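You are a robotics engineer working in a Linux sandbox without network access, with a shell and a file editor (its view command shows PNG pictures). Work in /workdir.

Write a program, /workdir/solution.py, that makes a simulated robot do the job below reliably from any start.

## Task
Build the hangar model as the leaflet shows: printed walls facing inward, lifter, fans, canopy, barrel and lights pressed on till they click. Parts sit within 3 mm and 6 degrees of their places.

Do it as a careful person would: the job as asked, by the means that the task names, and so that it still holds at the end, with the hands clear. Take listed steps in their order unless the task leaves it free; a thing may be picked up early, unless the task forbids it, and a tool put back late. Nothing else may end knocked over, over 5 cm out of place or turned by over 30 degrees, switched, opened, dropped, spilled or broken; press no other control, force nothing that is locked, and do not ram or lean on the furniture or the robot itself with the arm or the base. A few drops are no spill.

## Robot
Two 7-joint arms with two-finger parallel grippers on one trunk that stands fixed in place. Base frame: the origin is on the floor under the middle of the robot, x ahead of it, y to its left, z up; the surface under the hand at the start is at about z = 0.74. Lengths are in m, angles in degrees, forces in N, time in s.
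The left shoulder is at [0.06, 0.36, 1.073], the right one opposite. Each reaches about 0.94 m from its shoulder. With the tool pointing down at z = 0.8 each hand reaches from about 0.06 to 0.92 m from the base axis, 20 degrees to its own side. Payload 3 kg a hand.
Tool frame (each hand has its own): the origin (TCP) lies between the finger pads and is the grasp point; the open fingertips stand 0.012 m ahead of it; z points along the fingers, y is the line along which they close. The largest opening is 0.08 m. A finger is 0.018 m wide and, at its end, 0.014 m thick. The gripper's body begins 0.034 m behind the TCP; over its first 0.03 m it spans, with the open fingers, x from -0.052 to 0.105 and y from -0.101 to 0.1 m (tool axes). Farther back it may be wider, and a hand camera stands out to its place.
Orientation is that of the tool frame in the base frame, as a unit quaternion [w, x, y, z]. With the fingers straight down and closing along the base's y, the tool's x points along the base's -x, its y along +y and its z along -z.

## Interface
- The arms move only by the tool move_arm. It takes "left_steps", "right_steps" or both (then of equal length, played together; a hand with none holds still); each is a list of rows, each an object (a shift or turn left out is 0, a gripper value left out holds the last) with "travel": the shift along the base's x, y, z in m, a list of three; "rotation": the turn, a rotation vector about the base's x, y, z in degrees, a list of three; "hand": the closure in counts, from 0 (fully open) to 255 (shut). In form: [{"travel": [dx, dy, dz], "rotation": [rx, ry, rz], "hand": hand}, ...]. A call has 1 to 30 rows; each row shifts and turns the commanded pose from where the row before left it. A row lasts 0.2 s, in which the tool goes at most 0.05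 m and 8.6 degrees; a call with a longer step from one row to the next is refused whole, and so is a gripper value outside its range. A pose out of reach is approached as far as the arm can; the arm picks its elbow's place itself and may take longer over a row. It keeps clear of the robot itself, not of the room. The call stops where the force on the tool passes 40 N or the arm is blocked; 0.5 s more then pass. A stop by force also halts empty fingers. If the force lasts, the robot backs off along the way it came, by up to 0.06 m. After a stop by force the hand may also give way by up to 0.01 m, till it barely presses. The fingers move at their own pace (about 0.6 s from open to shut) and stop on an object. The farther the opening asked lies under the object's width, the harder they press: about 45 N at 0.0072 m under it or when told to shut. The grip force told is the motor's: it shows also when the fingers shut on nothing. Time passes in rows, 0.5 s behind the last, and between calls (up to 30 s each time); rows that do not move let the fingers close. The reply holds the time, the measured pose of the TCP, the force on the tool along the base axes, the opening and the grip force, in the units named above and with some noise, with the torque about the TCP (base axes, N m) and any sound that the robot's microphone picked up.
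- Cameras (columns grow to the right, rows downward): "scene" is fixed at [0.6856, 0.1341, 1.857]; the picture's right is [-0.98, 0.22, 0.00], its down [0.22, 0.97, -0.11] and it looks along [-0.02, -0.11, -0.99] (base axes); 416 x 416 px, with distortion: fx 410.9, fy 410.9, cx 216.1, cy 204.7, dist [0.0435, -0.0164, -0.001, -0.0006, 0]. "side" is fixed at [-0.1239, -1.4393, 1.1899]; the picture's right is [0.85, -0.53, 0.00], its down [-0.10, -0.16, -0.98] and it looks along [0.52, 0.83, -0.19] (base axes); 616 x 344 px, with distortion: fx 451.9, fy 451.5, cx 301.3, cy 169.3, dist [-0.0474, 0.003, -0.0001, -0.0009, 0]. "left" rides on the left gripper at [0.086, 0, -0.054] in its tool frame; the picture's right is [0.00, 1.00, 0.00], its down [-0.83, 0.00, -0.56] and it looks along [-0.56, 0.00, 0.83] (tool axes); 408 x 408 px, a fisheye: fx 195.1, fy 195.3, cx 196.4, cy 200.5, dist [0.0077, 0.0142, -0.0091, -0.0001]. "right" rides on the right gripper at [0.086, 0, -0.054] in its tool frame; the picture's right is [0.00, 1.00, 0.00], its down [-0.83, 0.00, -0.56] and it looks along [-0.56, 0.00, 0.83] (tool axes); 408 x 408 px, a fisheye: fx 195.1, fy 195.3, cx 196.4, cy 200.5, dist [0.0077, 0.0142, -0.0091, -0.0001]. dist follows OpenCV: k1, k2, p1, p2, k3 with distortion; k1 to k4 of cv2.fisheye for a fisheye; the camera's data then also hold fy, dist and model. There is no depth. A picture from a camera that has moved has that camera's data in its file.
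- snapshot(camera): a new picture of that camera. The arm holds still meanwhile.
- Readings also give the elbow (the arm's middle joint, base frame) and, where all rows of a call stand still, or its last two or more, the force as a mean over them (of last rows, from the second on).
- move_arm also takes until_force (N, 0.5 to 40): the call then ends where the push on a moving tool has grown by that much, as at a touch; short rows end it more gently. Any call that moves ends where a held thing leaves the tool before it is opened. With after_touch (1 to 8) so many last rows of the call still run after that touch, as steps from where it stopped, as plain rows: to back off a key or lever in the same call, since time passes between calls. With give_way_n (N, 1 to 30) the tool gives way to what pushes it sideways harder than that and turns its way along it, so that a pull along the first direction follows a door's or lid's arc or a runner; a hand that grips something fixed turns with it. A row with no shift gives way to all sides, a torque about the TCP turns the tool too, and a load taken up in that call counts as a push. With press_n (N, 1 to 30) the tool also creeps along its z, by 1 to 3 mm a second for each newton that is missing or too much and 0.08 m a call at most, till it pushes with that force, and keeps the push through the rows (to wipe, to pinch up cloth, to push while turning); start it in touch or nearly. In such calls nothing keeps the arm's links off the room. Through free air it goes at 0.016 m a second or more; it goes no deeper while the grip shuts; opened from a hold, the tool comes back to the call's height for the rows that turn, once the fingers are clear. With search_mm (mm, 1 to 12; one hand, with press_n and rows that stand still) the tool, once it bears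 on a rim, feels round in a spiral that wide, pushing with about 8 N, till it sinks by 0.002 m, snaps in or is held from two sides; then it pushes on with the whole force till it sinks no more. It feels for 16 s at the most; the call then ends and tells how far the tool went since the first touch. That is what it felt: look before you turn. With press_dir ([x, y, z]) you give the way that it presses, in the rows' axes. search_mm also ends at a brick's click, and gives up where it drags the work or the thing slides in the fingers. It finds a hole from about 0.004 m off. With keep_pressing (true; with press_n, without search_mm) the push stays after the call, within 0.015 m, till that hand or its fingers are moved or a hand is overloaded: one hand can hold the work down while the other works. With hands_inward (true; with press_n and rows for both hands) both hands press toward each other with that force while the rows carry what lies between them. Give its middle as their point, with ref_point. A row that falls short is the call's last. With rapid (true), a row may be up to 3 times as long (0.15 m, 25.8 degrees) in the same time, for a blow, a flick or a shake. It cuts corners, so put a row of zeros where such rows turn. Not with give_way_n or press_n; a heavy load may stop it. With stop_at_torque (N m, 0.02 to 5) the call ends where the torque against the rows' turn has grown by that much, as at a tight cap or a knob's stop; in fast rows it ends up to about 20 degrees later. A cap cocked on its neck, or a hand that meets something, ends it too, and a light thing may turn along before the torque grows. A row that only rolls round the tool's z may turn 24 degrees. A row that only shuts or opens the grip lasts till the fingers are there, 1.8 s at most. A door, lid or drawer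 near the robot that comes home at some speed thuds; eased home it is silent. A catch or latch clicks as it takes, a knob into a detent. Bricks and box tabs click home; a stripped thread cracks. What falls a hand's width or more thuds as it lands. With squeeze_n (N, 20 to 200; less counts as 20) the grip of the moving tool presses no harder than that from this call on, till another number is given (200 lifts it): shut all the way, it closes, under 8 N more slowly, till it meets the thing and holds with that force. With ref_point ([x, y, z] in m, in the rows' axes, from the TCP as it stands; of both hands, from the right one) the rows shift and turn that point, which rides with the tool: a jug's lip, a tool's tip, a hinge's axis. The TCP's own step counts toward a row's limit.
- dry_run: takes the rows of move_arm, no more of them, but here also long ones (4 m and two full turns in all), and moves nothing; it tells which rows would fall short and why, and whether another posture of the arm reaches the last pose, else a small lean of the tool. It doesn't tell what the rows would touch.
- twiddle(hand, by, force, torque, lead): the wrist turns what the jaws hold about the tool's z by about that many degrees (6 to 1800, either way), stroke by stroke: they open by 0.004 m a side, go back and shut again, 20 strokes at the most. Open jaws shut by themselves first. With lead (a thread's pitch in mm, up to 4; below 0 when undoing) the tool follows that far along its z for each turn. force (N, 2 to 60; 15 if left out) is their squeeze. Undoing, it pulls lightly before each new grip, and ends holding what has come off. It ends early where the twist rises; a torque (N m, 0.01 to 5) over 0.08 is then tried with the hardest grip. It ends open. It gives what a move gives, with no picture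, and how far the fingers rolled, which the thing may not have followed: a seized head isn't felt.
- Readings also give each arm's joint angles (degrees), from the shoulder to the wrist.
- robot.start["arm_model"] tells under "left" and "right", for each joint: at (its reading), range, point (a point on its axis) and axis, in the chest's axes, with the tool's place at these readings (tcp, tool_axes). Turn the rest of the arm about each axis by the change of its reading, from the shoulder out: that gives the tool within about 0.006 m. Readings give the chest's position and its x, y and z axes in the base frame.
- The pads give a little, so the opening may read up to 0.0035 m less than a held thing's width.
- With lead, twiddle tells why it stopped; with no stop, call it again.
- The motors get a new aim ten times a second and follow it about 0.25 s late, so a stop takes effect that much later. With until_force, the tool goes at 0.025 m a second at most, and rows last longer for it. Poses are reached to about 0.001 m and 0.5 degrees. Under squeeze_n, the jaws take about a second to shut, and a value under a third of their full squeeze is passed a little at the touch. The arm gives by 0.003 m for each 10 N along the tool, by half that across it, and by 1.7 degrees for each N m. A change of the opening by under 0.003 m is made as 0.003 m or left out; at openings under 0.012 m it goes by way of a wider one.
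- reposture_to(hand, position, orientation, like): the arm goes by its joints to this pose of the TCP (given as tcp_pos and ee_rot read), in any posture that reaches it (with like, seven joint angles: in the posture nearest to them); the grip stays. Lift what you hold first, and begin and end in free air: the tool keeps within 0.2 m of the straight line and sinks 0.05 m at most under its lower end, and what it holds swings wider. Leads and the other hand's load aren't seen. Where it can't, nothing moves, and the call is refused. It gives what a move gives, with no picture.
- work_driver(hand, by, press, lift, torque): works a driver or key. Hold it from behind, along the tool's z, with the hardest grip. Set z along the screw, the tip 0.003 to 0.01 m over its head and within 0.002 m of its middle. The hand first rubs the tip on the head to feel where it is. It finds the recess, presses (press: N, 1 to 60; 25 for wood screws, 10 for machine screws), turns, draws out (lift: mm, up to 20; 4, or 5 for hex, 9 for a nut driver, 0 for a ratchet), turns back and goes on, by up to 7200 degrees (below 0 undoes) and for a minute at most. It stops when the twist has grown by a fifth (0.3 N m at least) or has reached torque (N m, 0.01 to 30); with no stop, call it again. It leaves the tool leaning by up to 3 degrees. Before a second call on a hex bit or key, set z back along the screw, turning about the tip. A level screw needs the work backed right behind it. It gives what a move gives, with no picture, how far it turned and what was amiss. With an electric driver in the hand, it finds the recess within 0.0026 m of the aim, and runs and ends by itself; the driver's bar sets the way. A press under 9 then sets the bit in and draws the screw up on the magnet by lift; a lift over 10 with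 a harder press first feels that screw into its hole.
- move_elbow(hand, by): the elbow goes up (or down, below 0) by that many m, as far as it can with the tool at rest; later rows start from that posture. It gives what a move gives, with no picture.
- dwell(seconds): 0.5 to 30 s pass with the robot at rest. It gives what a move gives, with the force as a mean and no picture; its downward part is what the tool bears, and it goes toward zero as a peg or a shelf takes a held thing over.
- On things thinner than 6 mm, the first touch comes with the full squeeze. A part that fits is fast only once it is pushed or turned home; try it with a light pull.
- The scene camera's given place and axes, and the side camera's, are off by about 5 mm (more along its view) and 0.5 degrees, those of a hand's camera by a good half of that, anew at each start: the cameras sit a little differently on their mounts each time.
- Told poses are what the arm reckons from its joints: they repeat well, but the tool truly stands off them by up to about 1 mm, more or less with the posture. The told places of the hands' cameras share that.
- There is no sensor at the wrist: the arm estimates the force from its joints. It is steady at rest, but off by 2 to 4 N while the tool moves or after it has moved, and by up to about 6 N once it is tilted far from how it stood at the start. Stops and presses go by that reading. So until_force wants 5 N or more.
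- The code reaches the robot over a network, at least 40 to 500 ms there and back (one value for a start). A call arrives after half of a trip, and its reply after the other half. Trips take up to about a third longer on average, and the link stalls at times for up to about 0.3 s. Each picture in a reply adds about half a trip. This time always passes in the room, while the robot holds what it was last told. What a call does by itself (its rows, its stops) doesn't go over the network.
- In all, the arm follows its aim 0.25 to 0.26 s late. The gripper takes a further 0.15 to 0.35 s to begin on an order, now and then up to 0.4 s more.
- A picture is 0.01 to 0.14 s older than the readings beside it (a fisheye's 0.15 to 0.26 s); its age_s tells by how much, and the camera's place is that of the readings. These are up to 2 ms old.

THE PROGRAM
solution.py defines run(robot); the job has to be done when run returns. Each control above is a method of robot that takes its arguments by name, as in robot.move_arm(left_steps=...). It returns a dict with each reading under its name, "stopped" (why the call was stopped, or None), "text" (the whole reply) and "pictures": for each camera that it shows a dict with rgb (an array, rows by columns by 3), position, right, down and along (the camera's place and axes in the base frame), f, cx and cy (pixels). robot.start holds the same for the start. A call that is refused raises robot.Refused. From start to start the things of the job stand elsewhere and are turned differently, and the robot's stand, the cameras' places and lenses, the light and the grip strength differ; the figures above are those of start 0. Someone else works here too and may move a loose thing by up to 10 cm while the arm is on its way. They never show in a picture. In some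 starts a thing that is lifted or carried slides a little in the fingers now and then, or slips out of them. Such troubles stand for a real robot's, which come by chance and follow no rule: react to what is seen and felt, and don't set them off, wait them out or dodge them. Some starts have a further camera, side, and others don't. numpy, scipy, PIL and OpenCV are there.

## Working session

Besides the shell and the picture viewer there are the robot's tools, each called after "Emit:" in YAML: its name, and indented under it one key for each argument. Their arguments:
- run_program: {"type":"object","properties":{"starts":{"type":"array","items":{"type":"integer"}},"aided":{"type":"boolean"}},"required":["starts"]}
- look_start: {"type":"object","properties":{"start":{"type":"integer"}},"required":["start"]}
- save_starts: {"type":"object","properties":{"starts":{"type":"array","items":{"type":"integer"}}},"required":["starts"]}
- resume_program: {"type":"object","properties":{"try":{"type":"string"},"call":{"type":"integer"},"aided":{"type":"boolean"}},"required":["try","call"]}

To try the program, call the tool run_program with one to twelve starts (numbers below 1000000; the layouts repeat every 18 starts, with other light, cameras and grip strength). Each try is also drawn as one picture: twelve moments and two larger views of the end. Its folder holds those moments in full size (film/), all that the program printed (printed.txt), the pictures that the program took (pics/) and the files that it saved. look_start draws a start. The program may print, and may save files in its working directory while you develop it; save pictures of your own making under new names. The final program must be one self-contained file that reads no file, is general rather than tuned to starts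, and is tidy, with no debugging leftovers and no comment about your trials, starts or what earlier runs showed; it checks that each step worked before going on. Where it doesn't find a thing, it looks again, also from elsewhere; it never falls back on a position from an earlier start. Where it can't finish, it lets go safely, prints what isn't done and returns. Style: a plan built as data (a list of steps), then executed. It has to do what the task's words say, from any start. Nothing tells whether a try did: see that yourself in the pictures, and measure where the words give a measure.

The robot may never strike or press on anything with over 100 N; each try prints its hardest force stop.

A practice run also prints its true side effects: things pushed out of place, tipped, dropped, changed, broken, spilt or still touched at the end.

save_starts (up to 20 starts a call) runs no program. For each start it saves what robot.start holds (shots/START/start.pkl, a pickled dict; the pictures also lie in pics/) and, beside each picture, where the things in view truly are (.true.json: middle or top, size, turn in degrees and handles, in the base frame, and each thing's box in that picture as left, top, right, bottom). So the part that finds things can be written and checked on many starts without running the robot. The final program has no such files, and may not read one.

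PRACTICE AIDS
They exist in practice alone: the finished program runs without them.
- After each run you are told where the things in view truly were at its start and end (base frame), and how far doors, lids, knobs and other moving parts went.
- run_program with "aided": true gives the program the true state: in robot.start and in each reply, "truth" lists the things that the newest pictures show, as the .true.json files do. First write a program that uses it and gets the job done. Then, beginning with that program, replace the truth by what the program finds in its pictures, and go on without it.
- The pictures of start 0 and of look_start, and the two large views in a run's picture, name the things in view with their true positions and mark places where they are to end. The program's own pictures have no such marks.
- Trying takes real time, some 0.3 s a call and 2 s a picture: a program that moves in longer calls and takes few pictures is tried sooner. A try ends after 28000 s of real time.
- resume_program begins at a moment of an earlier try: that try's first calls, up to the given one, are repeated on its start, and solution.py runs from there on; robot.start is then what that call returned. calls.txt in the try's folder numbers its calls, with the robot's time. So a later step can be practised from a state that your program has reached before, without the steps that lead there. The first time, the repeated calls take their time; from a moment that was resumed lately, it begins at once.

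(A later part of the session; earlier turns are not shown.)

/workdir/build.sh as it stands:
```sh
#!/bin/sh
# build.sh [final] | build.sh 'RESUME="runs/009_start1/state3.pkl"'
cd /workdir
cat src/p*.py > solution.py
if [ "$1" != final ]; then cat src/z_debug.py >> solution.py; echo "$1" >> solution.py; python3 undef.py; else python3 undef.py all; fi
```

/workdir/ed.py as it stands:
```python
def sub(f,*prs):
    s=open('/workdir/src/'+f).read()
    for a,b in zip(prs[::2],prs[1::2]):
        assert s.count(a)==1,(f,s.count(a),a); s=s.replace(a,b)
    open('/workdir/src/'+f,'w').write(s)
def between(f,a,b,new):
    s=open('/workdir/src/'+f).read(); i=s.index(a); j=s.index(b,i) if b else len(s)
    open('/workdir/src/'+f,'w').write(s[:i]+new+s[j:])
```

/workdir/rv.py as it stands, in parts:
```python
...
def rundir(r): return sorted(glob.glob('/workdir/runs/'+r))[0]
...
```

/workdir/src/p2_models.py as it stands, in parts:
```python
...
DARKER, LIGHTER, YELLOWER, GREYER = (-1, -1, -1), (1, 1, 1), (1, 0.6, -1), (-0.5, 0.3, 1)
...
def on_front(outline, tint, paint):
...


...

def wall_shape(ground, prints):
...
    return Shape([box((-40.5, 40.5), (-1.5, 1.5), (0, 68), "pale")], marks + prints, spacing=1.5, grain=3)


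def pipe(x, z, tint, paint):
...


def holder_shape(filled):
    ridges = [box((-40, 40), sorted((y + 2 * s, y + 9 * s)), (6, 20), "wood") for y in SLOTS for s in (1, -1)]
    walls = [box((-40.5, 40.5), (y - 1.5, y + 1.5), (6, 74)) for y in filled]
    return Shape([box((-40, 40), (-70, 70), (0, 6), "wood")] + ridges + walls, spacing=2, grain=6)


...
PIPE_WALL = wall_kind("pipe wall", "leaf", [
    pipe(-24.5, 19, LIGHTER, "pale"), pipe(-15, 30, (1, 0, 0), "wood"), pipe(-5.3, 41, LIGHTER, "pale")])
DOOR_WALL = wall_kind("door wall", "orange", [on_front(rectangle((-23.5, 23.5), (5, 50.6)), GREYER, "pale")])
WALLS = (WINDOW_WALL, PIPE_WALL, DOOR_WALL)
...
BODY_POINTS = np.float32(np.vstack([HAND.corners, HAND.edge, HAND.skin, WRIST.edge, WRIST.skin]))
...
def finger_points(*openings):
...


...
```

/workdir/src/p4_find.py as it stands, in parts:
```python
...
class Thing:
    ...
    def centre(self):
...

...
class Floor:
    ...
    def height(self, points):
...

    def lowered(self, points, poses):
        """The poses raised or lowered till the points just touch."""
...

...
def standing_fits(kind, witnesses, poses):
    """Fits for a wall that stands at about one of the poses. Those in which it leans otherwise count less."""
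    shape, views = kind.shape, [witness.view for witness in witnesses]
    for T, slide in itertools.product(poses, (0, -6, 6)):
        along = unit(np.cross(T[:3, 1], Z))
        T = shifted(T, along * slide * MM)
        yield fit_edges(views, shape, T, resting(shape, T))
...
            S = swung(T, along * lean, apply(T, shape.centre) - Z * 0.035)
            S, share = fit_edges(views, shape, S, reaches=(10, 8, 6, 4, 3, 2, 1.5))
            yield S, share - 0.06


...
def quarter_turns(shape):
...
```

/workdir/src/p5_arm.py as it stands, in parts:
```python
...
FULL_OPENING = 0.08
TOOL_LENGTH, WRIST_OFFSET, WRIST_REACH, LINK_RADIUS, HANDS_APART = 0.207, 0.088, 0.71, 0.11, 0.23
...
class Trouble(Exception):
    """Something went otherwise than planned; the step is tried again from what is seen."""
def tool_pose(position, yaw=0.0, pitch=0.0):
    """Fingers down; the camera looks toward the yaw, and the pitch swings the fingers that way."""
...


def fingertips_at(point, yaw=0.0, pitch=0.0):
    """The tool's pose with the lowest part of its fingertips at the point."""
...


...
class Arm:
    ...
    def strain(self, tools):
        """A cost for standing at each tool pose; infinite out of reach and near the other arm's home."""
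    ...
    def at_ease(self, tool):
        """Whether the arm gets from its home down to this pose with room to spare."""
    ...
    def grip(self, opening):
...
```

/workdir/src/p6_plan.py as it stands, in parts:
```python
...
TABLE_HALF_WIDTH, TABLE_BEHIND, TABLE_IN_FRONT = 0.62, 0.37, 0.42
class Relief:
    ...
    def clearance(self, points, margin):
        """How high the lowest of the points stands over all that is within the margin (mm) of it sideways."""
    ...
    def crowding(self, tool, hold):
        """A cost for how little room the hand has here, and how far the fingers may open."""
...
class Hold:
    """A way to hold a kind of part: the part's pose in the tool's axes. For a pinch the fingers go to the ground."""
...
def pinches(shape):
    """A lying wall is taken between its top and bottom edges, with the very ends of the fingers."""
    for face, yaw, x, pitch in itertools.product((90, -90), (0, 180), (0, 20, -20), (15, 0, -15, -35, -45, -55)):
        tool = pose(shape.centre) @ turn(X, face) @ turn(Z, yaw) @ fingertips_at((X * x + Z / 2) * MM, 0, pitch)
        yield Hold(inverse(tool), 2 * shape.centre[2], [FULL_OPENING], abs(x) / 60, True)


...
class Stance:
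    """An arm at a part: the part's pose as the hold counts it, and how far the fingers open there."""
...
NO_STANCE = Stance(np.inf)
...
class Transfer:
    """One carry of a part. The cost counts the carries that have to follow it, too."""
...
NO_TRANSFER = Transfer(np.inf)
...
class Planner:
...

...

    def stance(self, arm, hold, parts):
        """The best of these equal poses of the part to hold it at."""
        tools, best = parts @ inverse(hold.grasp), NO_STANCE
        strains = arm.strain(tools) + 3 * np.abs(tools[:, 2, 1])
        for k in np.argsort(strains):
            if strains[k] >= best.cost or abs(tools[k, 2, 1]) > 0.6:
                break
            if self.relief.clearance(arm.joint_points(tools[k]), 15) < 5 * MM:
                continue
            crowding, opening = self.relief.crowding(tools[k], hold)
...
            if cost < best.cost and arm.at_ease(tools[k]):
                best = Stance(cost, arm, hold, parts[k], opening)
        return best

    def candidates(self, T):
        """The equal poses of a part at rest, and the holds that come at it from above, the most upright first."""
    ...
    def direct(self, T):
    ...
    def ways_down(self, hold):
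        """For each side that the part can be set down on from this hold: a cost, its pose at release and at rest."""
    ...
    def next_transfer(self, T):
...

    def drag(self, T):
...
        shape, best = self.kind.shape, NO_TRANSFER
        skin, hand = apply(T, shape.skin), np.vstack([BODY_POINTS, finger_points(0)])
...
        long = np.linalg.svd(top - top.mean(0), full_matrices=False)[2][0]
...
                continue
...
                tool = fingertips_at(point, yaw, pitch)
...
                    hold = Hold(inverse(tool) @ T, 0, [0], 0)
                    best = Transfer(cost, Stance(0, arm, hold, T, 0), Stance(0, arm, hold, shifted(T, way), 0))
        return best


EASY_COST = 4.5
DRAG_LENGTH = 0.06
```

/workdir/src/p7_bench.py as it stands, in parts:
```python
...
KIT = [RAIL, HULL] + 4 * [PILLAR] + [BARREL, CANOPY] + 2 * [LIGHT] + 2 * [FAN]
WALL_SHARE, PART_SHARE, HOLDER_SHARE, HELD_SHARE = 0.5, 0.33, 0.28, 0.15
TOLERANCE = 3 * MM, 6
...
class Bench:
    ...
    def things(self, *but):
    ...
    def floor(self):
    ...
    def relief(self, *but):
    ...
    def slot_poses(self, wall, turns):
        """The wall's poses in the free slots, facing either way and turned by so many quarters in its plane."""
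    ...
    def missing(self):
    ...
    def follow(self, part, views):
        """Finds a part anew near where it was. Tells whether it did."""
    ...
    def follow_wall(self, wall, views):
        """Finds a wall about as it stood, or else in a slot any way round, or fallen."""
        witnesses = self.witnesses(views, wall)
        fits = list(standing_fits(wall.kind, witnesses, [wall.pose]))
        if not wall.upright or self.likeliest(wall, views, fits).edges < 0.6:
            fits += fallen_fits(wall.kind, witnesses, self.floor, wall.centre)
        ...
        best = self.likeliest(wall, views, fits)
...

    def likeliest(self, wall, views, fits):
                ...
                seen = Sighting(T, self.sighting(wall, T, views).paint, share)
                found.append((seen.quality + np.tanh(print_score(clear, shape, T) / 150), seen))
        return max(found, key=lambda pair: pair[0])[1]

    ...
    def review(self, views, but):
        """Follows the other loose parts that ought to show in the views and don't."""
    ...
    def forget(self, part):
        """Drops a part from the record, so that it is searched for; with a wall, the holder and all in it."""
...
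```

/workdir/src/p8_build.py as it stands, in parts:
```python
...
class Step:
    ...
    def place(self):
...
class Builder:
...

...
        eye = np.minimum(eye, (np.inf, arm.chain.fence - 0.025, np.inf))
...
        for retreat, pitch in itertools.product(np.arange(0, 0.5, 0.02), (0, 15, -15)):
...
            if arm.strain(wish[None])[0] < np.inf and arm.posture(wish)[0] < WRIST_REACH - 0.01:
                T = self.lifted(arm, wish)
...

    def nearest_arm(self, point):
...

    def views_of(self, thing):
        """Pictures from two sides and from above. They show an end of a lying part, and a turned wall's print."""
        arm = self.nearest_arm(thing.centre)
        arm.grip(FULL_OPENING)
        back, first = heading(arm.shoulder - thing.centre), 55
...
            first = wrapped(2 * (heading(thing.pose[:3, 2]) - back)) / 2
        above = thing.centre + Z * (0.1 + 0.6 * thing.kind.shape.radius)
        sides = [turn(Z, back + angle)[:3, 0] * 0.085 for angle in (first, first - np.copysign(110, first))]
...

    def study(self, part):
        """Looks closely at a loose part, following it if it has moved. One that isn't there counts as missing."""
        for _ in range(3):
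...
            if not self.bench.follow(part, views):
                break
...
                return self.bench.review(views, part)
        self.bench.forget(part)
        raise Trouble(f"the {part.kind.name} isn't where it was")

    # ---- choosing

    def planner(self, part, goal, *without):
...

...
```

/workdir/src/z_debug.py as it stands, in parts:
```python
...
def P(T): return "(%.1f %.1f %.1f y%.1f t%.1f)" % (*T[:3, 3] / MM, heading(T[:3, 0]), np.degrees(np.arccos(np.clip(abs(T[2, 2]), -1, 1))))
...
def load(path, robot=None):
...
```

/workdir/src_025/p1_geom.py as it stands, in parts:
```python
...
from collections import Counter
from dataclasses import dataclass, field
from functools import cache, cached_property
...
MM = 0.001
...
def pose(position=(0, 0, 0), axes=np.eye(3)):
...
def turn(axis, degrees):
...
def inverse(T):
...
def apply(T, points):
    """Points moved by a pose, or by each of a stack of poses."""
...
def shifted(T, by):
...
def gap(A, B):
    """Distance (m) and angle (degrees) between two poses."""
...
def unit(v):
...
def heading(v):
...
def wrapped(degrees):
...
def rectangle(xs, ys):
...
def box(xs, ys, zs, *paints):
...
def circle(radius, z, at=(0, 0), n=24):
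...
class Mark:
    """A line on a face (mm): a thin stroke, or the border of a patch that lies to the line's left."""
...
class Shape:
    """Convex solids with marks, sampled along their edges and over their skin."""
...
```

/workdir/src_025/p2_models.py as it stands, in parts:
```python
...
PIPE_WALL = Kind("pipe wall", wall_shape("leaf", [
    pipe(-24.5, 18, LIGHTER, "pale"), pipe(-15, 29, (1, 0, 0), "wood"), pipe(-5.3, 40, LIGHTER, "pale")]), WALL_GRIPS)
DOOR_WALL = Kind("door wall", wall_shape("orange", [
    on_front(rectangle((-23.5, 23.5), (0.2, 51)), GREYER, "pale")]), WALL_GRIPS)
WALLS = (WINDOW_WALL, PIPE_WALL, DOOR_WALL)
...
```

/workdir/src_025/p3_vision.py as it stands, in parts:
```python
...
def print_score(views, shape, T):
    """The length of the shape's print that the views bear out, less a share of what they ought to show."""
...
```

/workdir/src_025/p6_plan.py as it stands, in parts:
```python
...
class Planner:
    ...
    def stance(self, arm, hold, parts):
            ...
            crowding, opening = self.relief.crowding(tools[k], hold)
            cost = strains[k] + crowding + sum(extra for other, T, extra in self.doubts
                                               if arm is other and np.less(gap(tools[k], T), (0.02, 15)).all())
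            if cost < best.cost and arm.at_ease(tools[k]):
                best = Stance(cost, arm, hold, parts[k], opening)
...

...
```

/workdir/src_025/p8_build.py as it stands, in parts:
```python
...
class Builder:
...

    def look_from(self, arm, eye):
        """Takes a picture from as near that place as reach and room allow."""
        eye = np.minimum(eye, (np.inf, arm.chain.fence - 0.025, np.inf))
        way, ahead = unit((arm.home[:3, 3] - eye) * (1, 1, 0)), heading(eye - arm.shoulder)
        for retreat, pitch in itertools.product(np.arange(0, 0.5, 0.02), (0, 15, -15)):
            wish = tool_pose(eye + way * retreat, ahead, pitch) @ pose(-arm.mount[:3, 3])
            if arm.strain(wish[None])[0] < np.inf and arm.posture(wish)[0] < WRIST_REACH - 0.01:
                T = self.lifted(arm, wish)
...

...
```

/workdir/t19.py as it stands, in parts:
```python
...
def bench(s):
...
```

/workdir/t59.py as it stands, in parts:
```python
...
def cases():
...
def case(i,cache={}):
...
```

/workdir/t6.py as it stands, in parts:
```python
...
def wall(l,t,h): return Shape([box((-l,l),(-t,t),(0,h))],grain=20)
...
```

View /workdir/v/a.png

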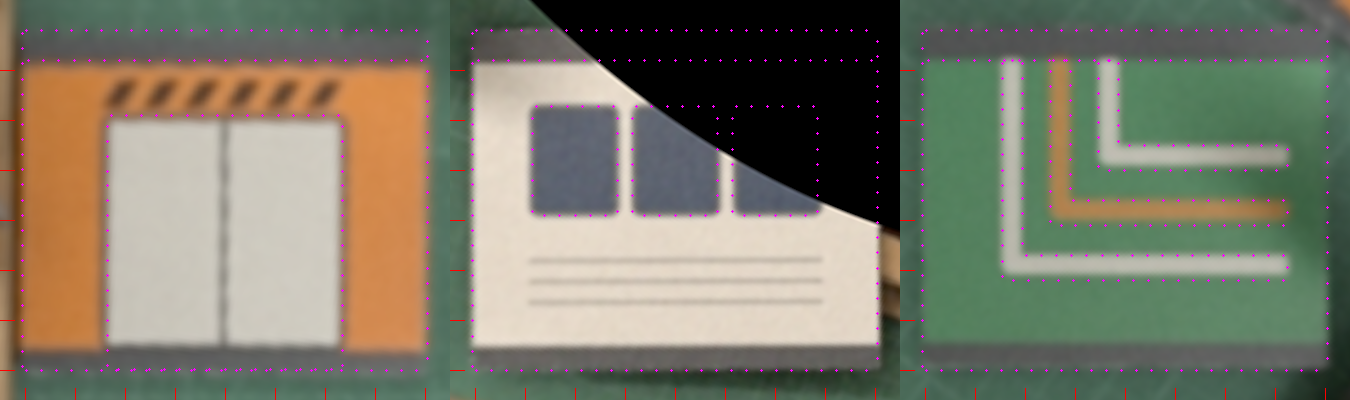

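```bash
cd /workdir && cat > e1.py <<'E'
from ed import *
between('p2_models.py','def wall_shape(','def holder_shape(','''def wall_shape(ground, prints):
    marks = [on_front(rectangle((-40.4, 40.4), heights), None, paint)
             for heights, paint in (((0.1, 4.8), "dark"), ((4.8, 61.8), ground), ((61.8, 67.9), "dark"))]
    marks += [Mark([(-x, -1.5, z), (x, -1.5, z)], DARKER, (0, -1, 0), closed=False) for x, z in ((40, 61.8), (-40, 4.8))]
    return Shape([box((-40.5, 40.5), (-1.5, 1.5), (0, 68), "pale")], marks + prints, spacing=1.5, grain=3)


def pipe(x, z, tint, paint):
    return on_front([(x, z), (32.5, z), (32.5, z + 4), (x + 4, z + 4), (x + 4, 62), (x, 62)], tint, paint)


''')
sub('p2_models.py','pipe(-24.5, 18,','pipe(-24.5, 19,','pipe(-15, 29,','pipe(-15, 30,','pipe(-5.3, 40,','pipe(-5.3, 41,','(0.2, 51)','(5, 50.6)',
    '''    marks += [Mark([(-x, -1.5, z), (x, -1.5, z)], DARKER, (0, -1, 0), closed=False) for x, z in ((40, 61.8), (-40, 4.8))]''',
    '''    marks += [Mark([(-x, -1.5, z), (x, -1.5, z)], DARKER, -Y, closed=False) for x, z in ((40, 61.8), (-40, 4.8))]''')
sub('p4_find.py','for lean in (-0.08, 0.08):','for lean in (-0.18, -0.08, 0.08, 0.18):')
sub('p7_bench.py','print_score(clear, shape, T) / 300','np.tanh(print_score(clear, shape, T) / 150)','= 0.45, 0.33','= 0.5, 0.33')
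between('p6_plan.py','    def drag(self, T):','EASY_COST = ','''    def drag(self, T):
        """For a part with no room to be gripped: a stroke toward the open, with the fingertips behind it or on it."""
        shape, best = self.kind.shape, NO_TRANSFER
        skin, hand = apply(T, shape.skin), np.vstack([BODY_POINTS, finger_points(0)])
        middle, top = skin.mean(0), skin[skin[:, 2] > skin[:, 2].max() - MM]
        long = np.linalg.svd(top - top.mean(0), full_matrices=False)[2][0]
        on_top = [(2 + abs(k), top.mean(0) + long * np.ptp(top @ long) * k) for k in (0, -0.35, 0.35)]
        around = np.vstack([circle(r, 0) for r in (30, 50, 70, 90, 110)]) * MM + top.mean(0)
        for angle, length in itertools.product(range(0, 360, 30), (0.06, 0.11)):
            ahead, across = turn(Z, angle)[:3, :2].T
            way, rear = ahead * length, ((skin - middle) @ ahead)[np.abs((skin - middle) @ across) < 0.015].min(initial=0)
            if min(self.relief.clearance(skin + way * k, 0) for k in np.linspace(0.1, 1.1, 11)) < -2 * MM:
                continue
            hemmed = 10 * np.mean(self.relief.clearance((around + way)[:, None], 7) < 0) + 10 * length
            hemmed += min(self.direct(shifted(T, way)).cost, 10) + (np.ptp(self.floor.height(skin + way)) > 0)
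            behind = self.floor.lowered(circle(20, -5) * MM, pose(middle + ahead * (rear - 0.02)))[:3, 3]
            for (extra, point), yaw, pitch, arm in itertools.product([(0, behind)] + on_top, range(0, 360, 15),
                                                                     (0, 15, -15), self.arms):
                tool = fingertips_at(point, yaw, pitch)
                tools = np.array([shifted(tool, way * share) for share in np.linspace(0, 1, 12)])
                cost = hemmed + extra + arm.strain(tools).max() + self.doubt(arm, tool)
                if (cost < best.cost and self.relief.clearance(apply(tools, hand), 3).min() > 2.5 * MM
                        and arm.at_ease(tools[0]) and arm.at_ease(tools[-1])):
                    hold = Hold(inverse(tool) @ T, 0, [0], 0)
                    best = Transfer(cost, Stance(0, arm, hold, T, 0), Stance(0, arm, hold, shifted(T, way), 0))
        return best


''')
sub('p6_plan.py','''            cost = strains[k] + crowding + sum(extra for other, T, extra in self.doubts
                                               if arm is other and np.less(gap(tools[k], T), (0.02, 15)).all())
''','''            cost = strains[k] + crowding + self.doubt(arm, tools[k])
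''','''    def stance(self, arm''','''    def doubt(self, arm, tool):
        return sum(cost for other, T, cost in self.doubts if arm is other and np.less(gap(tool, T), (0.02, 15)).all())

    def stance(self, arm''',
'''            way, rear = ahead * length, ((skin - middle) @ ahead)[np.abs((skin - middle) @ across) < 0.015].min(initial=0)
''','''            way, strip = ahead * length, (skin - middle)[np.abs((skin - middle) @ across) < 0.015]
''','''            behind = self.floor.lowered(circle(20, -5) * MM, pose(middle + ahead * (rear - 0.02)))[:3, 3]
''','''            behind = middle + ahead * ((strip @ ahead).min(initial=0) - 0.02)
            behind[2] = self.floor.height(behind + circle(20, 0) * MM).max() + 4 * MM
''')
sub('p8_build.py','''    def look_from(self, arm, eye):
        """Takes a picture from as near that place as reach and room allow."""
        eye = np.minimum(eye, (np.inf, arm.chain.fence - 0.025, np.inf))
        way, ahead = unit((arm.home[:3, 3] - eye) * (1, 1, 0)), heading(eye - arm.shoulder)
        for retreat, pitch in itertools.product(np.arange(0, 0.5, 0.02), (0, 15, -15)):
            wish = tool_pose(eye + way * retreat, ahead, pitch) @ pose(-arm.mount[:3, 3])
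''','''    def look_from(self, arm, eye, turned=0):
        """Takes a picture from as near that place as reach and room allow, looking outward unless turned."""
        eye = np.minimum(eye, (np.inf, arm.chain.fence - 0.025, np.inf))
        way, yaw = unit((arm.home[:3, 3] - eye) * (1, 1, 0)), heading(eye - arm.shoulder) - turned * arm.side
        for retreat, pitch in itertools.product(np.arange(0, 0.5, 0.02), (0, 15, -15)):
            wish = tool_pose(eye + way * retreat, yaw, pitch) @ pose(-arm.mount[:3, 3])
''')
between('p8_build.py','    def views_of(','    # ---- choosing','''    def views_of(self, thing):
        """Pictures from two sides and from above. They show an end of a lying part, and a turned wall's print."""
        arm = self.nearest_arm(thing.centre)
        arm.grip(FULL_OPENING)
        back, first = heading(arm.shoulder - thing.centre), 55
        if abs(thing.pose[2, 2]) < 0.7 and thing.kind not in WALLS:
            first = wrapped(2 * (heading(thing.pose[:3, 2]) - back)) / 2
        above = thing.centre + Z * (0.1 + 0.6 * thing.kind.shape.radius)
        sides = [turn(Z, back + angle)[:3, 0] * 0.085 for angle in (first, first - np.copysign(110, first))]
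        views = [self.look_from(arm, above + side) for side in sides]
        averted = thing.kind in WALLS and thing.pose[:3, 1] @ turn(Z, back)[:3, 0] > 0.4
        return views + [self.look_from(arm, above - thing.pose[:3, 1] * (0.08, 0.08, 0) * averted, 160 * averted)]

    def study(self, part):
        """Looks closely at a loose part, following it if it has moved. One that isn't there counts as missing."""
        for _ in range(3):
            views, was = self.views_of(part), Thing(part.kind, part.pose)
            if not self.bench.follow(part, views):
                break
            turned_round = part.kind in WALLS and part.pose[:3, 1] @ was.pose[:3, 1] < 0
            if np.linalg.norm(part.centre - was.centre) < 0.02 and not turned_round:
                return self.bench.review(views, part)
        self.bench.forget(part)
        raise Trouble(f"the {part.kind.name} isn't where it was")

''')
E
python3 e1.py && ./build.sh && (OMP_NUM_THREADS=1 python3 t59.py '[0,3,6,7,8,16,22,28,29,30,35,36]' > v/w0.txt &  OMP_NUM_THREADS=1 python3 t59.py '[1,4,5,11,15,37,39,40,41,56,57,60,61,65,66,67]' > v/w1.txt; wait); sort -n v/w0.txt v/w1.txt
```

```text
 0 1824 wind v190 far  0 t  0 | True e0.5 ez0.0 t0 p0.37 e0.84 pr370 3s 
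 1 1824 pipe v198 far  0 t  0 | True e1.2 ez0.1 t0 p0.39 e0.80 pr604 3s 
 3 2255 wind v139 far  1 t  0 | True e0.8 ez0.2 t0 p0.42 e0.86 pr373 3s 
 4 2255 pipe v147 far  1 t  0 | True e1.4 ez0.5 t0 p0.42 e0.71 pr416 3s 
 5 2255 door v155 far  1 t  0 | True e0.6 ez0.2 t0 p0.50 e0.83 pr188 3s 
 6 2255 door v164 far 14 t  0 | True e0.7 ez0.3 t0 p0.48 e0.81 pr112 35s 
 7 2255 door v180 far  4 t  0 | True e0.9 ez0.2 t0 p0.47 e0.83 pr179 3s 
 8 2264 pipe v137 far 63 t 79 | True e1.0 ez1.0 t78 p0.46 e0.78 pr1148 11s 
11 2764 pipe v14 far  1 t 90 | True e1.1 ez0.0 t90 p0.58 e0.72 pr1235 13s 
15 2764 pipe v67 far  3 t 85 | True e0.8 ez0.8 t84 p0.35 e0.74 pr1337 13s 
16 2764 pipe v86 far243 t 90 | False e243.4 ez22.8 t85 p-0.86 e0.03 pr-701 7s MISS
22 2961 wind v110 far 84 t 90 | True e0.8 ez1.8 t89 p0.36 e0.73 pr641 10s 
28 2963 door v75 far  6 t  4 | True e0.8 ez0.3 t4 p0.50 e0.72 pr307 3s 
29 2963 door v118 far 48 t 90 | True e0.7 ez0.0 t90 p0.61 e0.64 pr416 19s 
30 2963 door v121 far  6 t 90 | True e1.0 ez0.0 t90 p0.61 e0.66 pr317 13s 
35 2963 wind v160 far 17 t  5 | True e0.7 ez0.5 t5 p0.42 e0.81 pr374 29s 
36 2963 wind v191 far 48 t  2 | True e2.4 ez2.6 t4 p0.51 e0.63 pr200 23s WRONG
37 2963 wind v194 far  3 t  4 | True e1.0 ez0.6 t4 p0.40 e0.83 pr371 30s 
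39 2963 wind v246 far146 t  4 | False e145.7 ez16.6 t27 p0.72 e0.48 pr0 6s MISS
40 2971 door v75 far  8 t 10 | True e0.6 ez0.5 t9 p0.55 e0.74 pr537 3s 
41 2971 door v94 far198 t 10 | False e197.7 ez26.3 t151 p0.63 e0.37 pr0 7s MISS
56 2977 pipe v136 far  7 t  6 | True e0.4 ez0.1 t6 p0.45 e0.84 pr722 3s 
57 2977 pipe v139 far 75 t  6 | True e0.4 ez0.2 t6 p0.53 e0.76 pr1338 29s 
60 2977 pipe v174 far129 t  6 | True e0.8 ez0.9 t5 p0.54 e0.73 pr820 10s 
61 2977 pipe v177 far  1 t  6 | True e0.3 ez0.3 t6 p0.47 e0.81 pr991 4s 
65 2977 wind v207 far  1 t 90 | True e1.2 ez0.0 t90 p0.64 e0.79 pr0 31s 
66 2977 wind v216 far  2 t179 | True e0.9 ez0.4 t0 p0.42 e0.86 pr0 2s 
67 2977 door v216 far  8 t 90 | True e1.1 ez0.0 t90 p0.09 e0.75 pr0 8s 
```

```bash
cd /workdir && python3 - <<'E'
from ed import *
sub('p7_bench.py','standing_fits(wall.kind, witnesses, [wall.pose])','standing_fits(wall.kind, witnesses, wall.pose @ quarter_turns(wall.kind.shape)[::2])')
sub('p6_plan.py','\nDRAG_LENGTH = 0.06','')
E
./build.sh; cat > t60.py <<'E'
exec(open('t59.py').read().split("if __name__=='__main__':\n    C")[0])
def St(x): return "%s%s"%(x.arm.hand[0],P(x.tool@turn(Y,180)))
def Tr(x): return "T%.1f %s > %s %s"%(x.cost,St(x.pick),St(x.place),x.final) if x.pick else "NONE"
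for i in eval(sys.argv[1]):
    b,w,vs,t=case(i); b.follow(w,vs); r=cases()[i][0]
    B=load(sorted(glob.glob(rundir(r)+'/state*'))[0]); B.bench=b; B.doubts=[]
    for a in B.arms: a.load=None; a.chain.fence=b.middle[1]+TABLE_HALF_WIDTH-LINK_RADIUS
    print(i,r,w.kind.name,np.round(w.centre-b.middle,3),P(w.pose))
    for _ in range(7):
        flat = abs(w.pose[2, 1]) > 0.6 or w.pose[2, 2] < -0.3
        t0=time.time(); pl=B.planner(w,b.slot_poses(w,(1,3) if flat else (0,))); t=pl.next_transfer(w.pose); what='carry'
        if not t.pick: t=pl.drag(w.pose); what='drag '
        print('  ',what,Tr(t),'%.0fs'%(time.time()-t0),flush=True)
        if not t.pick or t.final: break
        w.pose=t.place.part
E
(OMP_NUM_THREADS=1 python3 t60.py '[21,23,29,32]' > v/w0.txt 2>&1 &  OMP_NUM_THREADS=1 python3 t60.py '[44,51,55,27,40]' > v/w1.txt 2>&1; wait); cat v/w0.txt v/w1.txt
```

```text
21 029_start61 pipe wall [-0.016  0.179 -0.014] (655.9 221.9 751.5 y-15.1 t90.0)
   drag  T13.1 l(712.4 189.1 766.0 y-75.0 t0.0) > l(652.4 189.1 766.0 y-75.0 t0.0) False 1s
   drag  T12.5 l(652.4 189.1 766.0 y-45.0 t0.0) > l(592.4 189.1 766.0 y-45.0 t0.0) False 4s
   drag  T9.3 l(583.6 156.5 766.0 y-15.0 t0.0) > l(488.3 211.5 766.0 y-15.0 t0.0) False 5s
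   carry T7.6 l(436.3 242.9 766.3 y-15.1 t55.0) > l(683.6 285.4 801.2 y-0.2 t34.9) True 0s
23 029_start61 window wall [ 0.097  0.207 -0.002] (792.2 229.0 764.0 y111.0 t90.2)
   drag  T11.8 l(814.3 242.3 767.9 y-30.0 t15.0) > l(762.4 212.3 767.9 y-30.0 t15.0) False 3s
   drag  T13.3 l(703.2 223.5 788.9 y-15.0 t0.0) > l(755.2 253.5 788.9 y-15.0 t0.0) False 4s
   drag  T11.8 l(814.3 242.3 767.9 y-30.0 t15.0) > l(762.4 212.3 767.9 y-30.0 t15.0) False 3s
   drag  T13.3 l(703.2 223.5 788.9 y-15.0 t0.0) > l(755.2 253.5 788.9 y-15.0 t0.0) False 4s
   drag  T11.8 l(814.3 242.3 767.9 y-30.0 t15.0) > l(762.4 212.3 767.9 y-30.0 t15.0) False 3s
   drag  T13.3 l(703.2 223.5 788.9 y-15.0 t0.0) > l(755.2 253.5 788.9 y-15.0 t0.0) False 4s
   drag  T11.8 l(814.3 242.3 767.9 y-30.0 t15.0) > l(762.4 212.3 767.9 y-30.0 t15.0) False 3s
29 029_start63 door wall [ 0.039  0.193 -0.014] (718.0 253.9 751.5 y-90.7 t90.0)
   drag  NONE 4s
32 029_start63 pipe wall [ 0.062  0.18  -0.011] (748.0 220.1 754.3 y-53.5 t89.3)
   drag  NONE 4s
44 029_start71 pipe wall [-0.     0.175 -0.014] (683.5 212.5 751.5 y-37.7 t90.0)
   drag  T13.5 l(734.6 185.6 766.0 y-75.0 t0.0) > l(674.6 185.6 766.0 y-75.0 t0.0) False 4s
   drag  T12.9 l(674.6 185.6 766.0 y-75.0 t0.0) > l(564.6 185.6 766.0 y-75.0 t0.0) False 5s
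   drag  T7.8 l(547.1 217.1 766.0 y-30.0 t0.0) > l(451.8 162.1 766.0 y-30.0 t0.0) False 5s
   carry T6.1 l(401.1 127.8 766.2 y-37.7 t55.0) > l(683.6 285.0 801.1 y0.1 t35.0) True 1s
51 029_start77 door wall [-0.006  0.213 -0.002] (681.6 218.9 751.0 y91.5 t69.4)
   drag  T11.5 l(765.6 219.7 766.0 y0.0 t0.0) > l(705.6 219.7 766.0 y0.0 t0.0) False 2s
   drag  T11.3 l(653.4 158.9 766.0 y-15.0 t0.0) > l(653.4 218.9 766.0 y-15.0 t0.0) False 2s
   drag  T11.2 l(653.4 218.9 766.0 y-15.0 t0.0) > l(653.4 278.9 766.0 y-15.0 t0.0) False 2s
   drag  T11.3 l(653.4 400.5 766.0 y0.0 t0.0) > l(653.4 340.5 766.0 y0.0 t0.0) False 2s
   drag  T11.2 l(653.4 218.9 766.0 y-15.0 t0.0) > l(653.4 278.9 766.0 y-15.0 t0.0) False 2s
   drag  T11.3 l(653.4 400.5 766.0 y0.0 t0.0) > l(653.4 340.5 766.0 y0.0 t0.0) False 2s
   drag  T11.2 l(653.4 218.9 766.0 y-15.0 t0.0) > l(653.4 278.9 766.0 y-15.0 t0.0) False 2s
55 029_start77 door wall [-0.025  0.217 -0.014] (660.3 220.5 751.5 y96.1 t90.0)
   drag  T12.5 l(729.2 163.3 766.0 y-90.0 t0.0) > l(699.2 215.3 766.0 y-90.0 t0.0) False 4s
   drag  T8.3 l(714.3 276.1 767.9 y0.0 t15.0) > l(604.3 276.1 767.9 y0.0 t15.0) False 5s
   carry T6.2 l(554.6 271.4 766.2 y-83.9 t55.0) > l(731.4 285.1 800.7 y-0.0 t35.0) True 0s
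27 029_start61 window wall [ 0.062  0.195 -0.01 ] (753.0 224.3 756.4 y125.0 t91.8)
   drag  NONE 5s
40 029_start71 door wall [0.044 0.054 0.034] (701.3 64.1 766.0 y-87.3 t9.2)
   carry T2.2 l(710.7 64.3 824.7 y-87.3 t9.2) > l(645.3 285.0 815.5 y-90.0 t0.0) True 0s
```

```bash
cd /workdir && python3 - <<'E'
from ed import *
between('p6_plan.py','    def drag(self, T):','EASY_COST = ','''    def drag(self, T):
        """For a part with no room to be gripped: a stroke toward the open, with the fingertips behind it or on it."""
        skin, best = apply(T, self.kind.shape.skin), NO_TRANSFER
        middle, top = skin.mean(0), skin[skin[:, 2] > skin[:, 2].max() - MM]
        long = np.linalg.svd(top - top.mean(0), full_matrices=False)[2][0]
        on_top = [(2 + abs(k), top.mean(0) + long * np.ptp(top @ long) * k) for k in (0, -0.35, 0.35)]
        core, spots = skin - unit(skin - middle) * (5 * MM, 5 * MM, 0), self.spots(middle)[:2]
        for angle, length in itertools.product(range(0, 360, 15), (0.06, 0.11)):
            ahead, across = turn(Z, angle)[:3, :2].T
            way, strip = ahead * length, (skin - middle)[np.abs((skin - middle) @ across) < 0.015]
            if min(self.relief.clearance(core + way * k, 0) for k in np.linspace(0.1, 1.1, 11)) < -2 * MM:
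                continue
            left = min([np.linalg.norm(middle + way - spot) for spot in spots], default=0)
            cost = 30 * left + 5 * length + min(self.direct(shifted(T, way)).cost, 10)
            behind = middle + ahead * ((strip @ ahead).min(initial=0) - 0.02)
            behind[2] = self.floor.height(behind + circle(20, 0) * MM).max() + 4 * MM
            for extra, point in [(0, behind)] + on_top:
                start = self.stroke(point, way) if cost + extra + 0.5 < best.cost else NO_STANCE
                if cost + extra + start.cost < best.cost:
                    best = Transfer(cost + extra + start.cost, start, replace(start, part=shifted(start.part, way)))
        return best

    def stroke(self, point, way):
        """A stance with the shut fingertips at the point, from which the hand has room to go that way."""
        best, hand = NO_STANCE, np.vstack([BODY_POINTS, finger_points(0)])
        for pitch, yaw, arm in itertools.product((0, 15, -15, -30), range(0, 360, 15), self.arms):
            tools = np.array([fingertips_at(point + way * share, yaw, pitch) for share in np.linspace(0, 1, 12)])
            cost = arm.strain(tools).max() + self.doubt(arm, tools[0])
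            if (cost < best.cost and self.relief.clearance(apply(tools, hand), 3).min() > 2.5 * MM
                    and arm.at_ease(tools[0]) and arm.at_ease(tools[-1])):
                best = Stance(cost, arm, Hold(np.eye(4), 0, [0], 0), tools[0], 0)
        return best


''')
E
grep -n "import" src/p1_geom.py; sed -i 's/^from dataclasses import dataclass$/from dataclasses import dataclass, replace/' src/p1_geom.py; ./build.sh; (OMP_NUM_THREADS=1 python3 t60.py '[21,23,29,32]' > v/w0.txt 2>&1 &  OMP_NUM_THREADS=1 python3 t60.py '[44,51,55,27]' > v/w1.txt 2>&1; wait); cat v/w0.txt v/w1.txt
```

```text
2:import contextlib
3:import copy
4:import itertools
5:from collections import Counter
6:from dataclasses import dataclass, field
7:from functools import cache, cached_property
9:import cv2
10:import numpy as np
11:from scipy.optimize import least_squares
12:from scipy.spatial.transform import Rotation
UNDEFINED replace in drag
21 029_start61 pipe wall [-0.016  0.179 -0.014] (655.9 221.9 751.5 y-15.1 t90.0)
Traceback (most recent call last):
  File "/workdir/t60.py", line 12, in <module>
    if not t.pick: t=pl.drag(w.pose); what='drag '
                     ~~~~~~~^^^^^^^^
  File "/workdir/src/p6_plan.py", line 292, in drag
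    best = Transfer(cost + extra + start.cost, start, replace(start, part=shifted(start.part, way)))
                                                      ^^^^^^^
NameError: name 'replace' is not defined
44 029_start71 pipe wall [-0.     0.175 -0.014] (683.5 212.5 751.5 y-37.7 t90.0)
Traceback (most recent call last):
  File "/workdir/t60.py", line 12, in <module>
    if not t.pick: t=pl.drag(w.pose); what='drag '
                     ~~~~~~~^^^^^^^^
  File "/workdir/src/p6_plan.py", line 292, in drag
    best = Transfer(cost + extra + start.cost, start, replace(start, part=shifted(start.part, way)))
                                                      ^^^^^^^
NameError: name 'replace' is not defined
```

```bash
cd /workdir && sed -i 's/^from dataclasses import dataclass, field$/from dataclasses import dataclass, field, replace/' src/p1_geom.py; sed -i "s/        w.pose=t.place.part/        w.pose=t.place.part if what=='carry' else b.floor.lowered(w.kind.shape.corners,shifted(w.pose,(t.place.part-t.pick.part)[:3,3]))/" t60.py; ./build.sh; (OMP_NUM_THREADS=1 python3 t60.py '[21,23,29,32]' > v/w0.txt 2>&1 &  OMP_NUM_THREADS=1 python3 t60.py '[44,51,55,27]' > v/w1.txt 2>&1; wait); cat v/w0.txt v/w1.txt
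```

```text
21 029_start61 pipe wall [-0.016  0.179 -0.014] (655.9 221.9 751.5 y-15.1 t90.0)
   drag  T14.2 l(712.4 189.1 766.0 y-75.0 t0.0) > l(602.4 189.1 766.0 y-75.0 t0.0) False 1s
   drag  T11.7 l(595.5 173.5 766.0 y-15.0 t0.0) > l(489.3 201.9 766.0 y-15.0 t0.0) False 6s
   drag  T11.7 l(490.7 219.0 767.9 y-15.0 t15.0) > l(430.7 219.0 767.9 y-15.0 t15.0) False 6s
   drag  T12.4 l(369.1 159.0 758.9 y-15.0 t30.0) > l(369.1 269.0 758.9 y-15.0 t30.0) False 8s
   drag  T12.6 l(369.1 386.7 758.9 y0.0 t30.0) > l(369.1 276.7 758.9 y0.0 t30.0) False 10s
   drag  T12.4 l(369.1 159.0 758.9 y-15.0 t30.0) > l(369.1 269.0 758.9 y-15.0 t30.0) False 7s
   drag  T12.6 l(369.1 386.7 758.9 y0.0 t30.0) > l(369.1 276.7 758.9 y0.0 t30.0) False 9s
23 029_start61 window wall [ 0.097  0.207 -0.002] (792.2 229.0 764.0 y111.0 t90.2)
   drag  T19.5 l(814.3 242.3 767.9 y-30.0 t15.0) > l(762.4 212.3 767.9 y-30.0 t15.0) False 3s
   drag  T22.5 l(703.2 223.5 789.0 y-15.0 t0.0) > l(755.2 253.5 789.0 y-15.0 t0.0) False 4s
   drag  T19.5 l(814.3 242.3 767.9 y-30.0 t15.0) > l(762.4 212.3 767.9 y-30.0 t15.0) False 3s
   drag  T22.5 l(703.2 223.5 789.0 y-15.0 t0.0) > l(755.2 253.5 789.0 y-15.0 t0.0) False 5s
   drag  T19.5 l(814.3 242.3 767.9 y-30.0 t15.0) > l(762.4 212.3 767.9 y-30.0 t15.0) False 3s
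   drag  T22.5 l(703.2 223.5 789.0 y-15.0 t0.0) > l(755.2 253.5 789.0 y-15.0 t0.0) False 4s
   drag  T19.5 l(814.3 242.3 767.9 y-30.0 t15.0) > l(762.4 212.3 767.9 y-30.0 t15.0) False 3s
29 029_start63 door wall [ 0.039  0.193 -0.014] (718.0 253.9 751.5 y-90.7 t90.0)
   drag  T16.6 l(807.6 258.8 767.9 y-105.0 t15.0) > l(697.6 258.8 767.9 y-105.0 t15.0) False 4s
   drag  T9.1 l(698.9 238.2 766.0 y-90.0 t0.0) > l(592.6 266.7 766.0 y-90.0 t0.0) False 4s
   carry T6.5 l(535.7 277.2 766.2 y-90.7 t55.0) > l(681.0 336.0 800.9 y0.0 t35.0) True 0s
32 029_start63 pipe wall [ 0.062  0.18  -0.011] (748.0 220.1 754.3 y-53.5 t89.3)
   drag  NONE 4s
44 029_start71 pipe wall [-0.     0.175 -0.014] (683.5 212.5 751.5 y-37.7 t90.0)
   drag  T14.7 l(734.6 185.6 766.0 y-75.0 t0.0) > l(624.6 185.6 766.0 y-75.0 t0.0) False 4s
   drag  T11.6 l(620.2 167.5 766.0 y-45.0 t0.0) > l(514.0 196.0 766.0 y-45.0 t0.0) False 6s
   drag  T12.1 l(475.9 155.1 757.9 y-15.0 t15.0) > l(420.9 250.4 757.9 y-15.0 t15.0) False 4s
   drag  T12.4 l(389.6 380.1 758.9 y0.0 t30.0) > l(389.6 270.1 758.9 y0.0 t30.0) False 9s
   drag  T12.4 l(389.7 129.1 758.9 y-15.0 t30.0) > l(389.7 239.1 758.9 y-15.0 t30.0) False 7s
   drag  T12.4 l(389.6 380.1 758.9 y0.0 t30.0) > l(389.6 270.1 758.9 y0.0 t30.0) False 8s
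   drag  T12.4 l(389.7 129.1 758.9 y-15.0 t30.0) > l(389.7 239.1 758.9 y-15.0 t30.0) False 6s
51 029_start77 door wall [-0.006  0.213 -0.002] (681.6 218.9 751.0 y91.5 t69.4)
   drag  T13.7 l(765.6 219.7 766.0 y0.0 t0.0) > l(655.6 219.7 766.0 y0.0 t0.0) False 2s
   drag  T11.6 l(653.2 169.9 766.0 y-15.0 t0.0) > l(610.8 212.3 766.0 y-15.0 t0.0) False 1s
   drag  T11.8 l(610.8 212.3 766.0 y-15.0 t0.0) > l(533.0 290.1 766.0 y-15.0 t0.0) False 1s
   drag  T11.9 l(483.2 279.1 756.0 y0.0 t0.0) > l(483.2 389.1 756.0 y0.0 t0.0) False 1s
   drag  T12.1 l(478.4 513.5 757.9 y-30.0 t15.0) > l(478.4 403.5 757.9 y-30.0 t15.0) False 3s
   drag  T11.9 l(483.2 279.1 756.0 y0.0 t0.0) > l(483.2 389.1 756.0 y0.0 t0.0) False 1s
   drag  T12.1 l(478.4 513.5 757.9 y-30.0 t15.0) > l(478.4 403.5 757.9 y-30.0 t15.0) False 3s
55 029_start77 door wall [-0.025  0.217 -0.014] (660.3 220.5 751.5 y96.1 t90.0)
   drag  T12.9 l(753.5 208.2 766.0 y45.0 t0.0) > l(647.2 236.7 766.0 y45.0 t0.0) False 5s
   drag  T7.5 l(648.9 217.4 766.0 y-15.0 t0.0) > l(596.9 247.4 766.0 y-15.0 t0.0) False 6s
   drag  T11.8 l(586.8 231.7 756.0 y0.0 t0.0) > l(509.0 309.5 756.0 y0.0 t0.0) False 5s
   drag  T12.1 l(488.5 422.6 757.9 y0.0 t15.0) > l(433.5 327.3 757.9 y0.0 t15.0) False 6s
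   drag  T12.3 l(351.4 215.8 758.9 y-30.0 t30.0) > l(429.2 293.6 758.9 y-30.0 t30.0) False 5s
   drag  T11.8 l(480.9 280.7 756.0 y0.0 t0.0) > l(480.9 390.7 756.0 y0.0 t0.0) False 5s
   drag  T11.9 l(477.0 519.0 757.9 y-45.0 t15.0) > l(477.0 409.0 757.9 y-45.0 t15.0) False 5s
27 029_start61 window wall [ 0.062  0.195 -0.01 ] (753.0 224.3 756.4 y125.0 t91.8)
   drag  NONE 5s
```

```bash
cd /workdir && cat > t61.py <<'E'
exec(open('t60.py').read().split("for i in eval")[0])
b,w,vs,t=case(21); b.follow(w,vs); r=cases()[21][0]
B=load(sorted(glob.glob(rundir(r)+'/state*'))[0]); B.bench=b; B.doubts=[]
for a in B.arms: a.load=None; a.chain.fence=b.middle[1]+TABLE_HALF_WIDTH-LINK_RADIUS
print([(t.kind.name,np.round(t.centre[:2],2).tolist()) for t in b.things()])
goal=b.slot_poses(w,(1,3))
for c in ((0.43,0.22),(0.43,0.0),(0.56,0.2)):
  out=[]
  for yaw in range(0,180,30):
    w.pose=b.floor.lowered(w.kind.shape.corners,pose((*c,0))@turn(Z,yaw)@turn(X,90)@pose(-w.kind.shape.centre))
    pl=B.planner(w,goal); out.append("%.1f/%.1f"%(pl.direct(w.pose).cost,pl.next_transfer(w.pose).cost))
  print(c,out,np.round(pl.spots(w.centre),2)[:,:2].tolist())
E
python3 t61.py
```

```text
[('mat', [0.66, 0.01]), ('base', [0.66, 0.01]), ('leaflet', [0.94, 0.0]), ('holder', [0.7, 0.29]), ('window wall', [0.75, 0.29]), ('pipe wall', [0.65, 0.19]), ('door wall', [0.72, -0.04]), ('rail', [0.74, -0.26]), ('lifter', [0.52, -0.21]), ('pillar', [0.72, 0.1]), ('pillar', [0.63, 0.1]), ('pillar', [0.72, -0.09]), ('pillar', [0.72, 0.01]), ('barrel', [0.57, -0.48]), ('light', [0.65, -0.16]), ('light', [0.61, -0.22]), ('canopy', [0.7, -0.26]), ('fan', [0.61, -0.17]), ('fan', [0.83, -0.27])]
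(0.43, 0.22) ['inf/inf', 'inf/inf', 'inf/inf', 'inf/inf', 'inf/inf', 'inf/inf'] [[0.38, 0.23], [0.38, 0.13], [0.38, 0.34], [0.38, 0.02], [0.38, 0.44], [0.38, -0.08], [0.36, -0.21], [0.38, -0.31]]
(0.43, 0.0) ['inf/inf', 'inf/inf', 'inf/inf', 'inf/inf', 'inf/inf', 'inf/inf'] [[0.38, 0.04], [0.38, 0.15], [0.38, -0.06], [0.38, 0.25], [0.38, 0.36], [0.36, -0.17], [0.38, 0.46], [0.36, -0.27]]
(0.56, 0.2) ['inf/inf', '7.1/7.1', 'inf/inf', 'inf/inf', 'inf/inf', 'inf/inf'] [[0.44, 0.21], [0.38, 0.3], [0.38, 0.13], [0.44, 0.38], [0.44, 0.04], [0.38, 0.46], [0.36, -0.02], [0.38, -0.12]]
```

```bash
cd /workdir && cat > t61.py <<'E'
exec(open('t60.py').read().split("for i in eval")[0])
b,w,vs,t=case(21); r=cases()[21][0]
B=load(sorted(glob.glob(rundir(r)+'/state*'))[0]); B.bench=b; B.doubts=[]
for a in B.arms: a.load=None; a.chain.fence=b.middle[1]+TABLE_HALF_WIDTH-LINK_RADIUS
goal=b.slot_poses(w,(1,3)); arm=B.arms[0]
w.pose=b.floor.lowered(w.kind.shape.corners,pose((0.43,0.22,0))@turn(Z,90)@turn(X,90)@pose(-w.kind.shape.centre))
pl=B.planner(w,goal); parts,holds=pl.candidates(w.pose)
for h in holds:
    T=w.pose@inverse(h.grasp)
    if h.cost==0: print(P(T@turn(Y,180)),np.round(T[:3,2],2),pl.relief.crowding(T,h),arm.strain(T[None]),arm.at_ease(T),[round(pl.stance(a,h,pl.goals).cost,1) for a in B.arms],list(pl.ways_down(h)))
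E
python3 t61.py
```

```text
(430.0 220.0 754.0 y90.0 t0.0) [ 0.  0. -1.] (np.float64(0.3), 0.08) [inf] False [inf, inf] [3]
(430.0 220.0 754.0 y-90.0 t0.0) [-0. -0. -1.] (np.float64(0.3), 0.08) [1.6544] True [inf, inf] [3]
(430.0 225.6 755.9 y90.0 t15.0) [ 0.    0.26 -0.97] (np.float64(0.3), 0.08) [inf] False [inf, inf] [3]
(430.0 214.4 755.9 y90.0 t15.0) [-0.   -0.26 -0.97] (np.float64(0.3), 0.08) [inf] True [inf, inf] [3]
(430.0 214.4 755.9 y-90.0 t15.0) [-0.   -0.26 -0.97] (np.float64(0.3), 0.08) [2.2949] True [inf, inf] [3]
(430.0 225.6 755.9 y-90.0 t15.0) [ 0.    0.26 -0.97] (np.float64(0.3), 0.08) [1.5702] True [inf, inf] [3]
(430.0 219.5 757.0 y90.0 t35.0) [-0.   -0.57 -0.82] (np.float64(0.3), 0.08) [inf] True [inf, inf] [3]
(430.0 220.5 757.0 y-90.0 t35.0) [ 0.    0.57 -0.82] (np.float64(0.3), 0.08) [1.6249] True [inf, inf] [3]
(430.0 222.1 756.8 y90.0 t45.0) [-0.   -0.71 -0.71] (np.float64(0.3), 0.08) [inf] True [inf, inf] [3]
(430.0 217.9 756.8 y-90.0 t45.0) [ 0.    0.71 -0.71] (np.float64(0.3), 0.08) [1.8393] True [inf, inf] [3]
(430.0 224.7 756.3 y90.0 t55.0) [-0.   -0.82 -0.57] (inf, None) [inf] True [np.float64(1.4), inf] [3]
(430.0 215.3 756.3 y-90.0 t55.0) [ 0.    0.82 -0.57] (inf, None) [2.0532] True [np.float64(1.4), inf] [3]
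```

```bash
cd /workdir && sed -i 's/(15, 0, -15, -35, -45, -55))/(15, 0, -15, -40, -45, -50, -53))/' src/p6_plan.py; cat >> t61.py <<'E'
for x in (0.646,0.698,0.75):
  print(x,[(p,arm.at_ease(tool_pose((x-0.015,0.285,0.8),0,p)),arm.at_ease(tool_pose((x-0.015,0.185,0.8),0,p)),B.arms[1].at_ease(tool_pose((x-0.015,0.185,0.8),0,p))) for p in (37,40,45,50)])
E
python3 t61.py | tail -11 | sed 's/np.float64//g; s/np.True_/T/g; s/True/T/g; s/False/F/g'
```

```text
(430.0 220.8 757.0 y90.0 t40.0) [-0.   -0.64 -0.77] ((0.3), 0.08) [inf] T [inf, inf] [3]
(430.0 219.2 757.0 y-90.0 t40.0) [ 0.    0.64 -0.77] ((0.3), 0.08) [1.7323] T [inf, inf] [3]
(430.0 222.1 756.8 y90.0 t45.0) [-0.   -0.71 -0.71] ((0.3), 0.08) [inf] T [inf, inf] [3]
(430.0 217.9 756.8 y-90.0 t45.0) [ 0.    0.71 -0.71] ((0.3), 0.08) [1.8393] T [inf, inf] [3]
(430.0 223.4 756.6 y90.0 t50.0) [-0.   -0.77 -0.64] ((0.7), 0.08) [inf] T [inf, inf] [3]
(430.0 216.6 756.6 y-90.0 t50.0) [ 0.    0.77 -0.64] ((0.7), 0.08) [1.9463] T [inf, inf] [3]
(430.0 224.2 756.4 y90.0 t53.0) [-0.  -0.8 -0.6] (inf, None) [inf] T [inf, inf] [3]
(430.0 215.8 756.4 y-90.0 t53.0) [ 0.   0.8 -0.6] (inf, None) [2.0104] T [inf, inf] [3]
0.646 [(37, F, F, T), (40, F, F, T), (45, F, F, T), (50, F, F, F)]
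0.698 [(37, F, T, T), (40, F, F, T), (45, F, F, T), (50, F, F, T)]
0.75 [(37, T, T, T), (40, T, T, T), (45, F, F, T), (50, F, F, T)]
```

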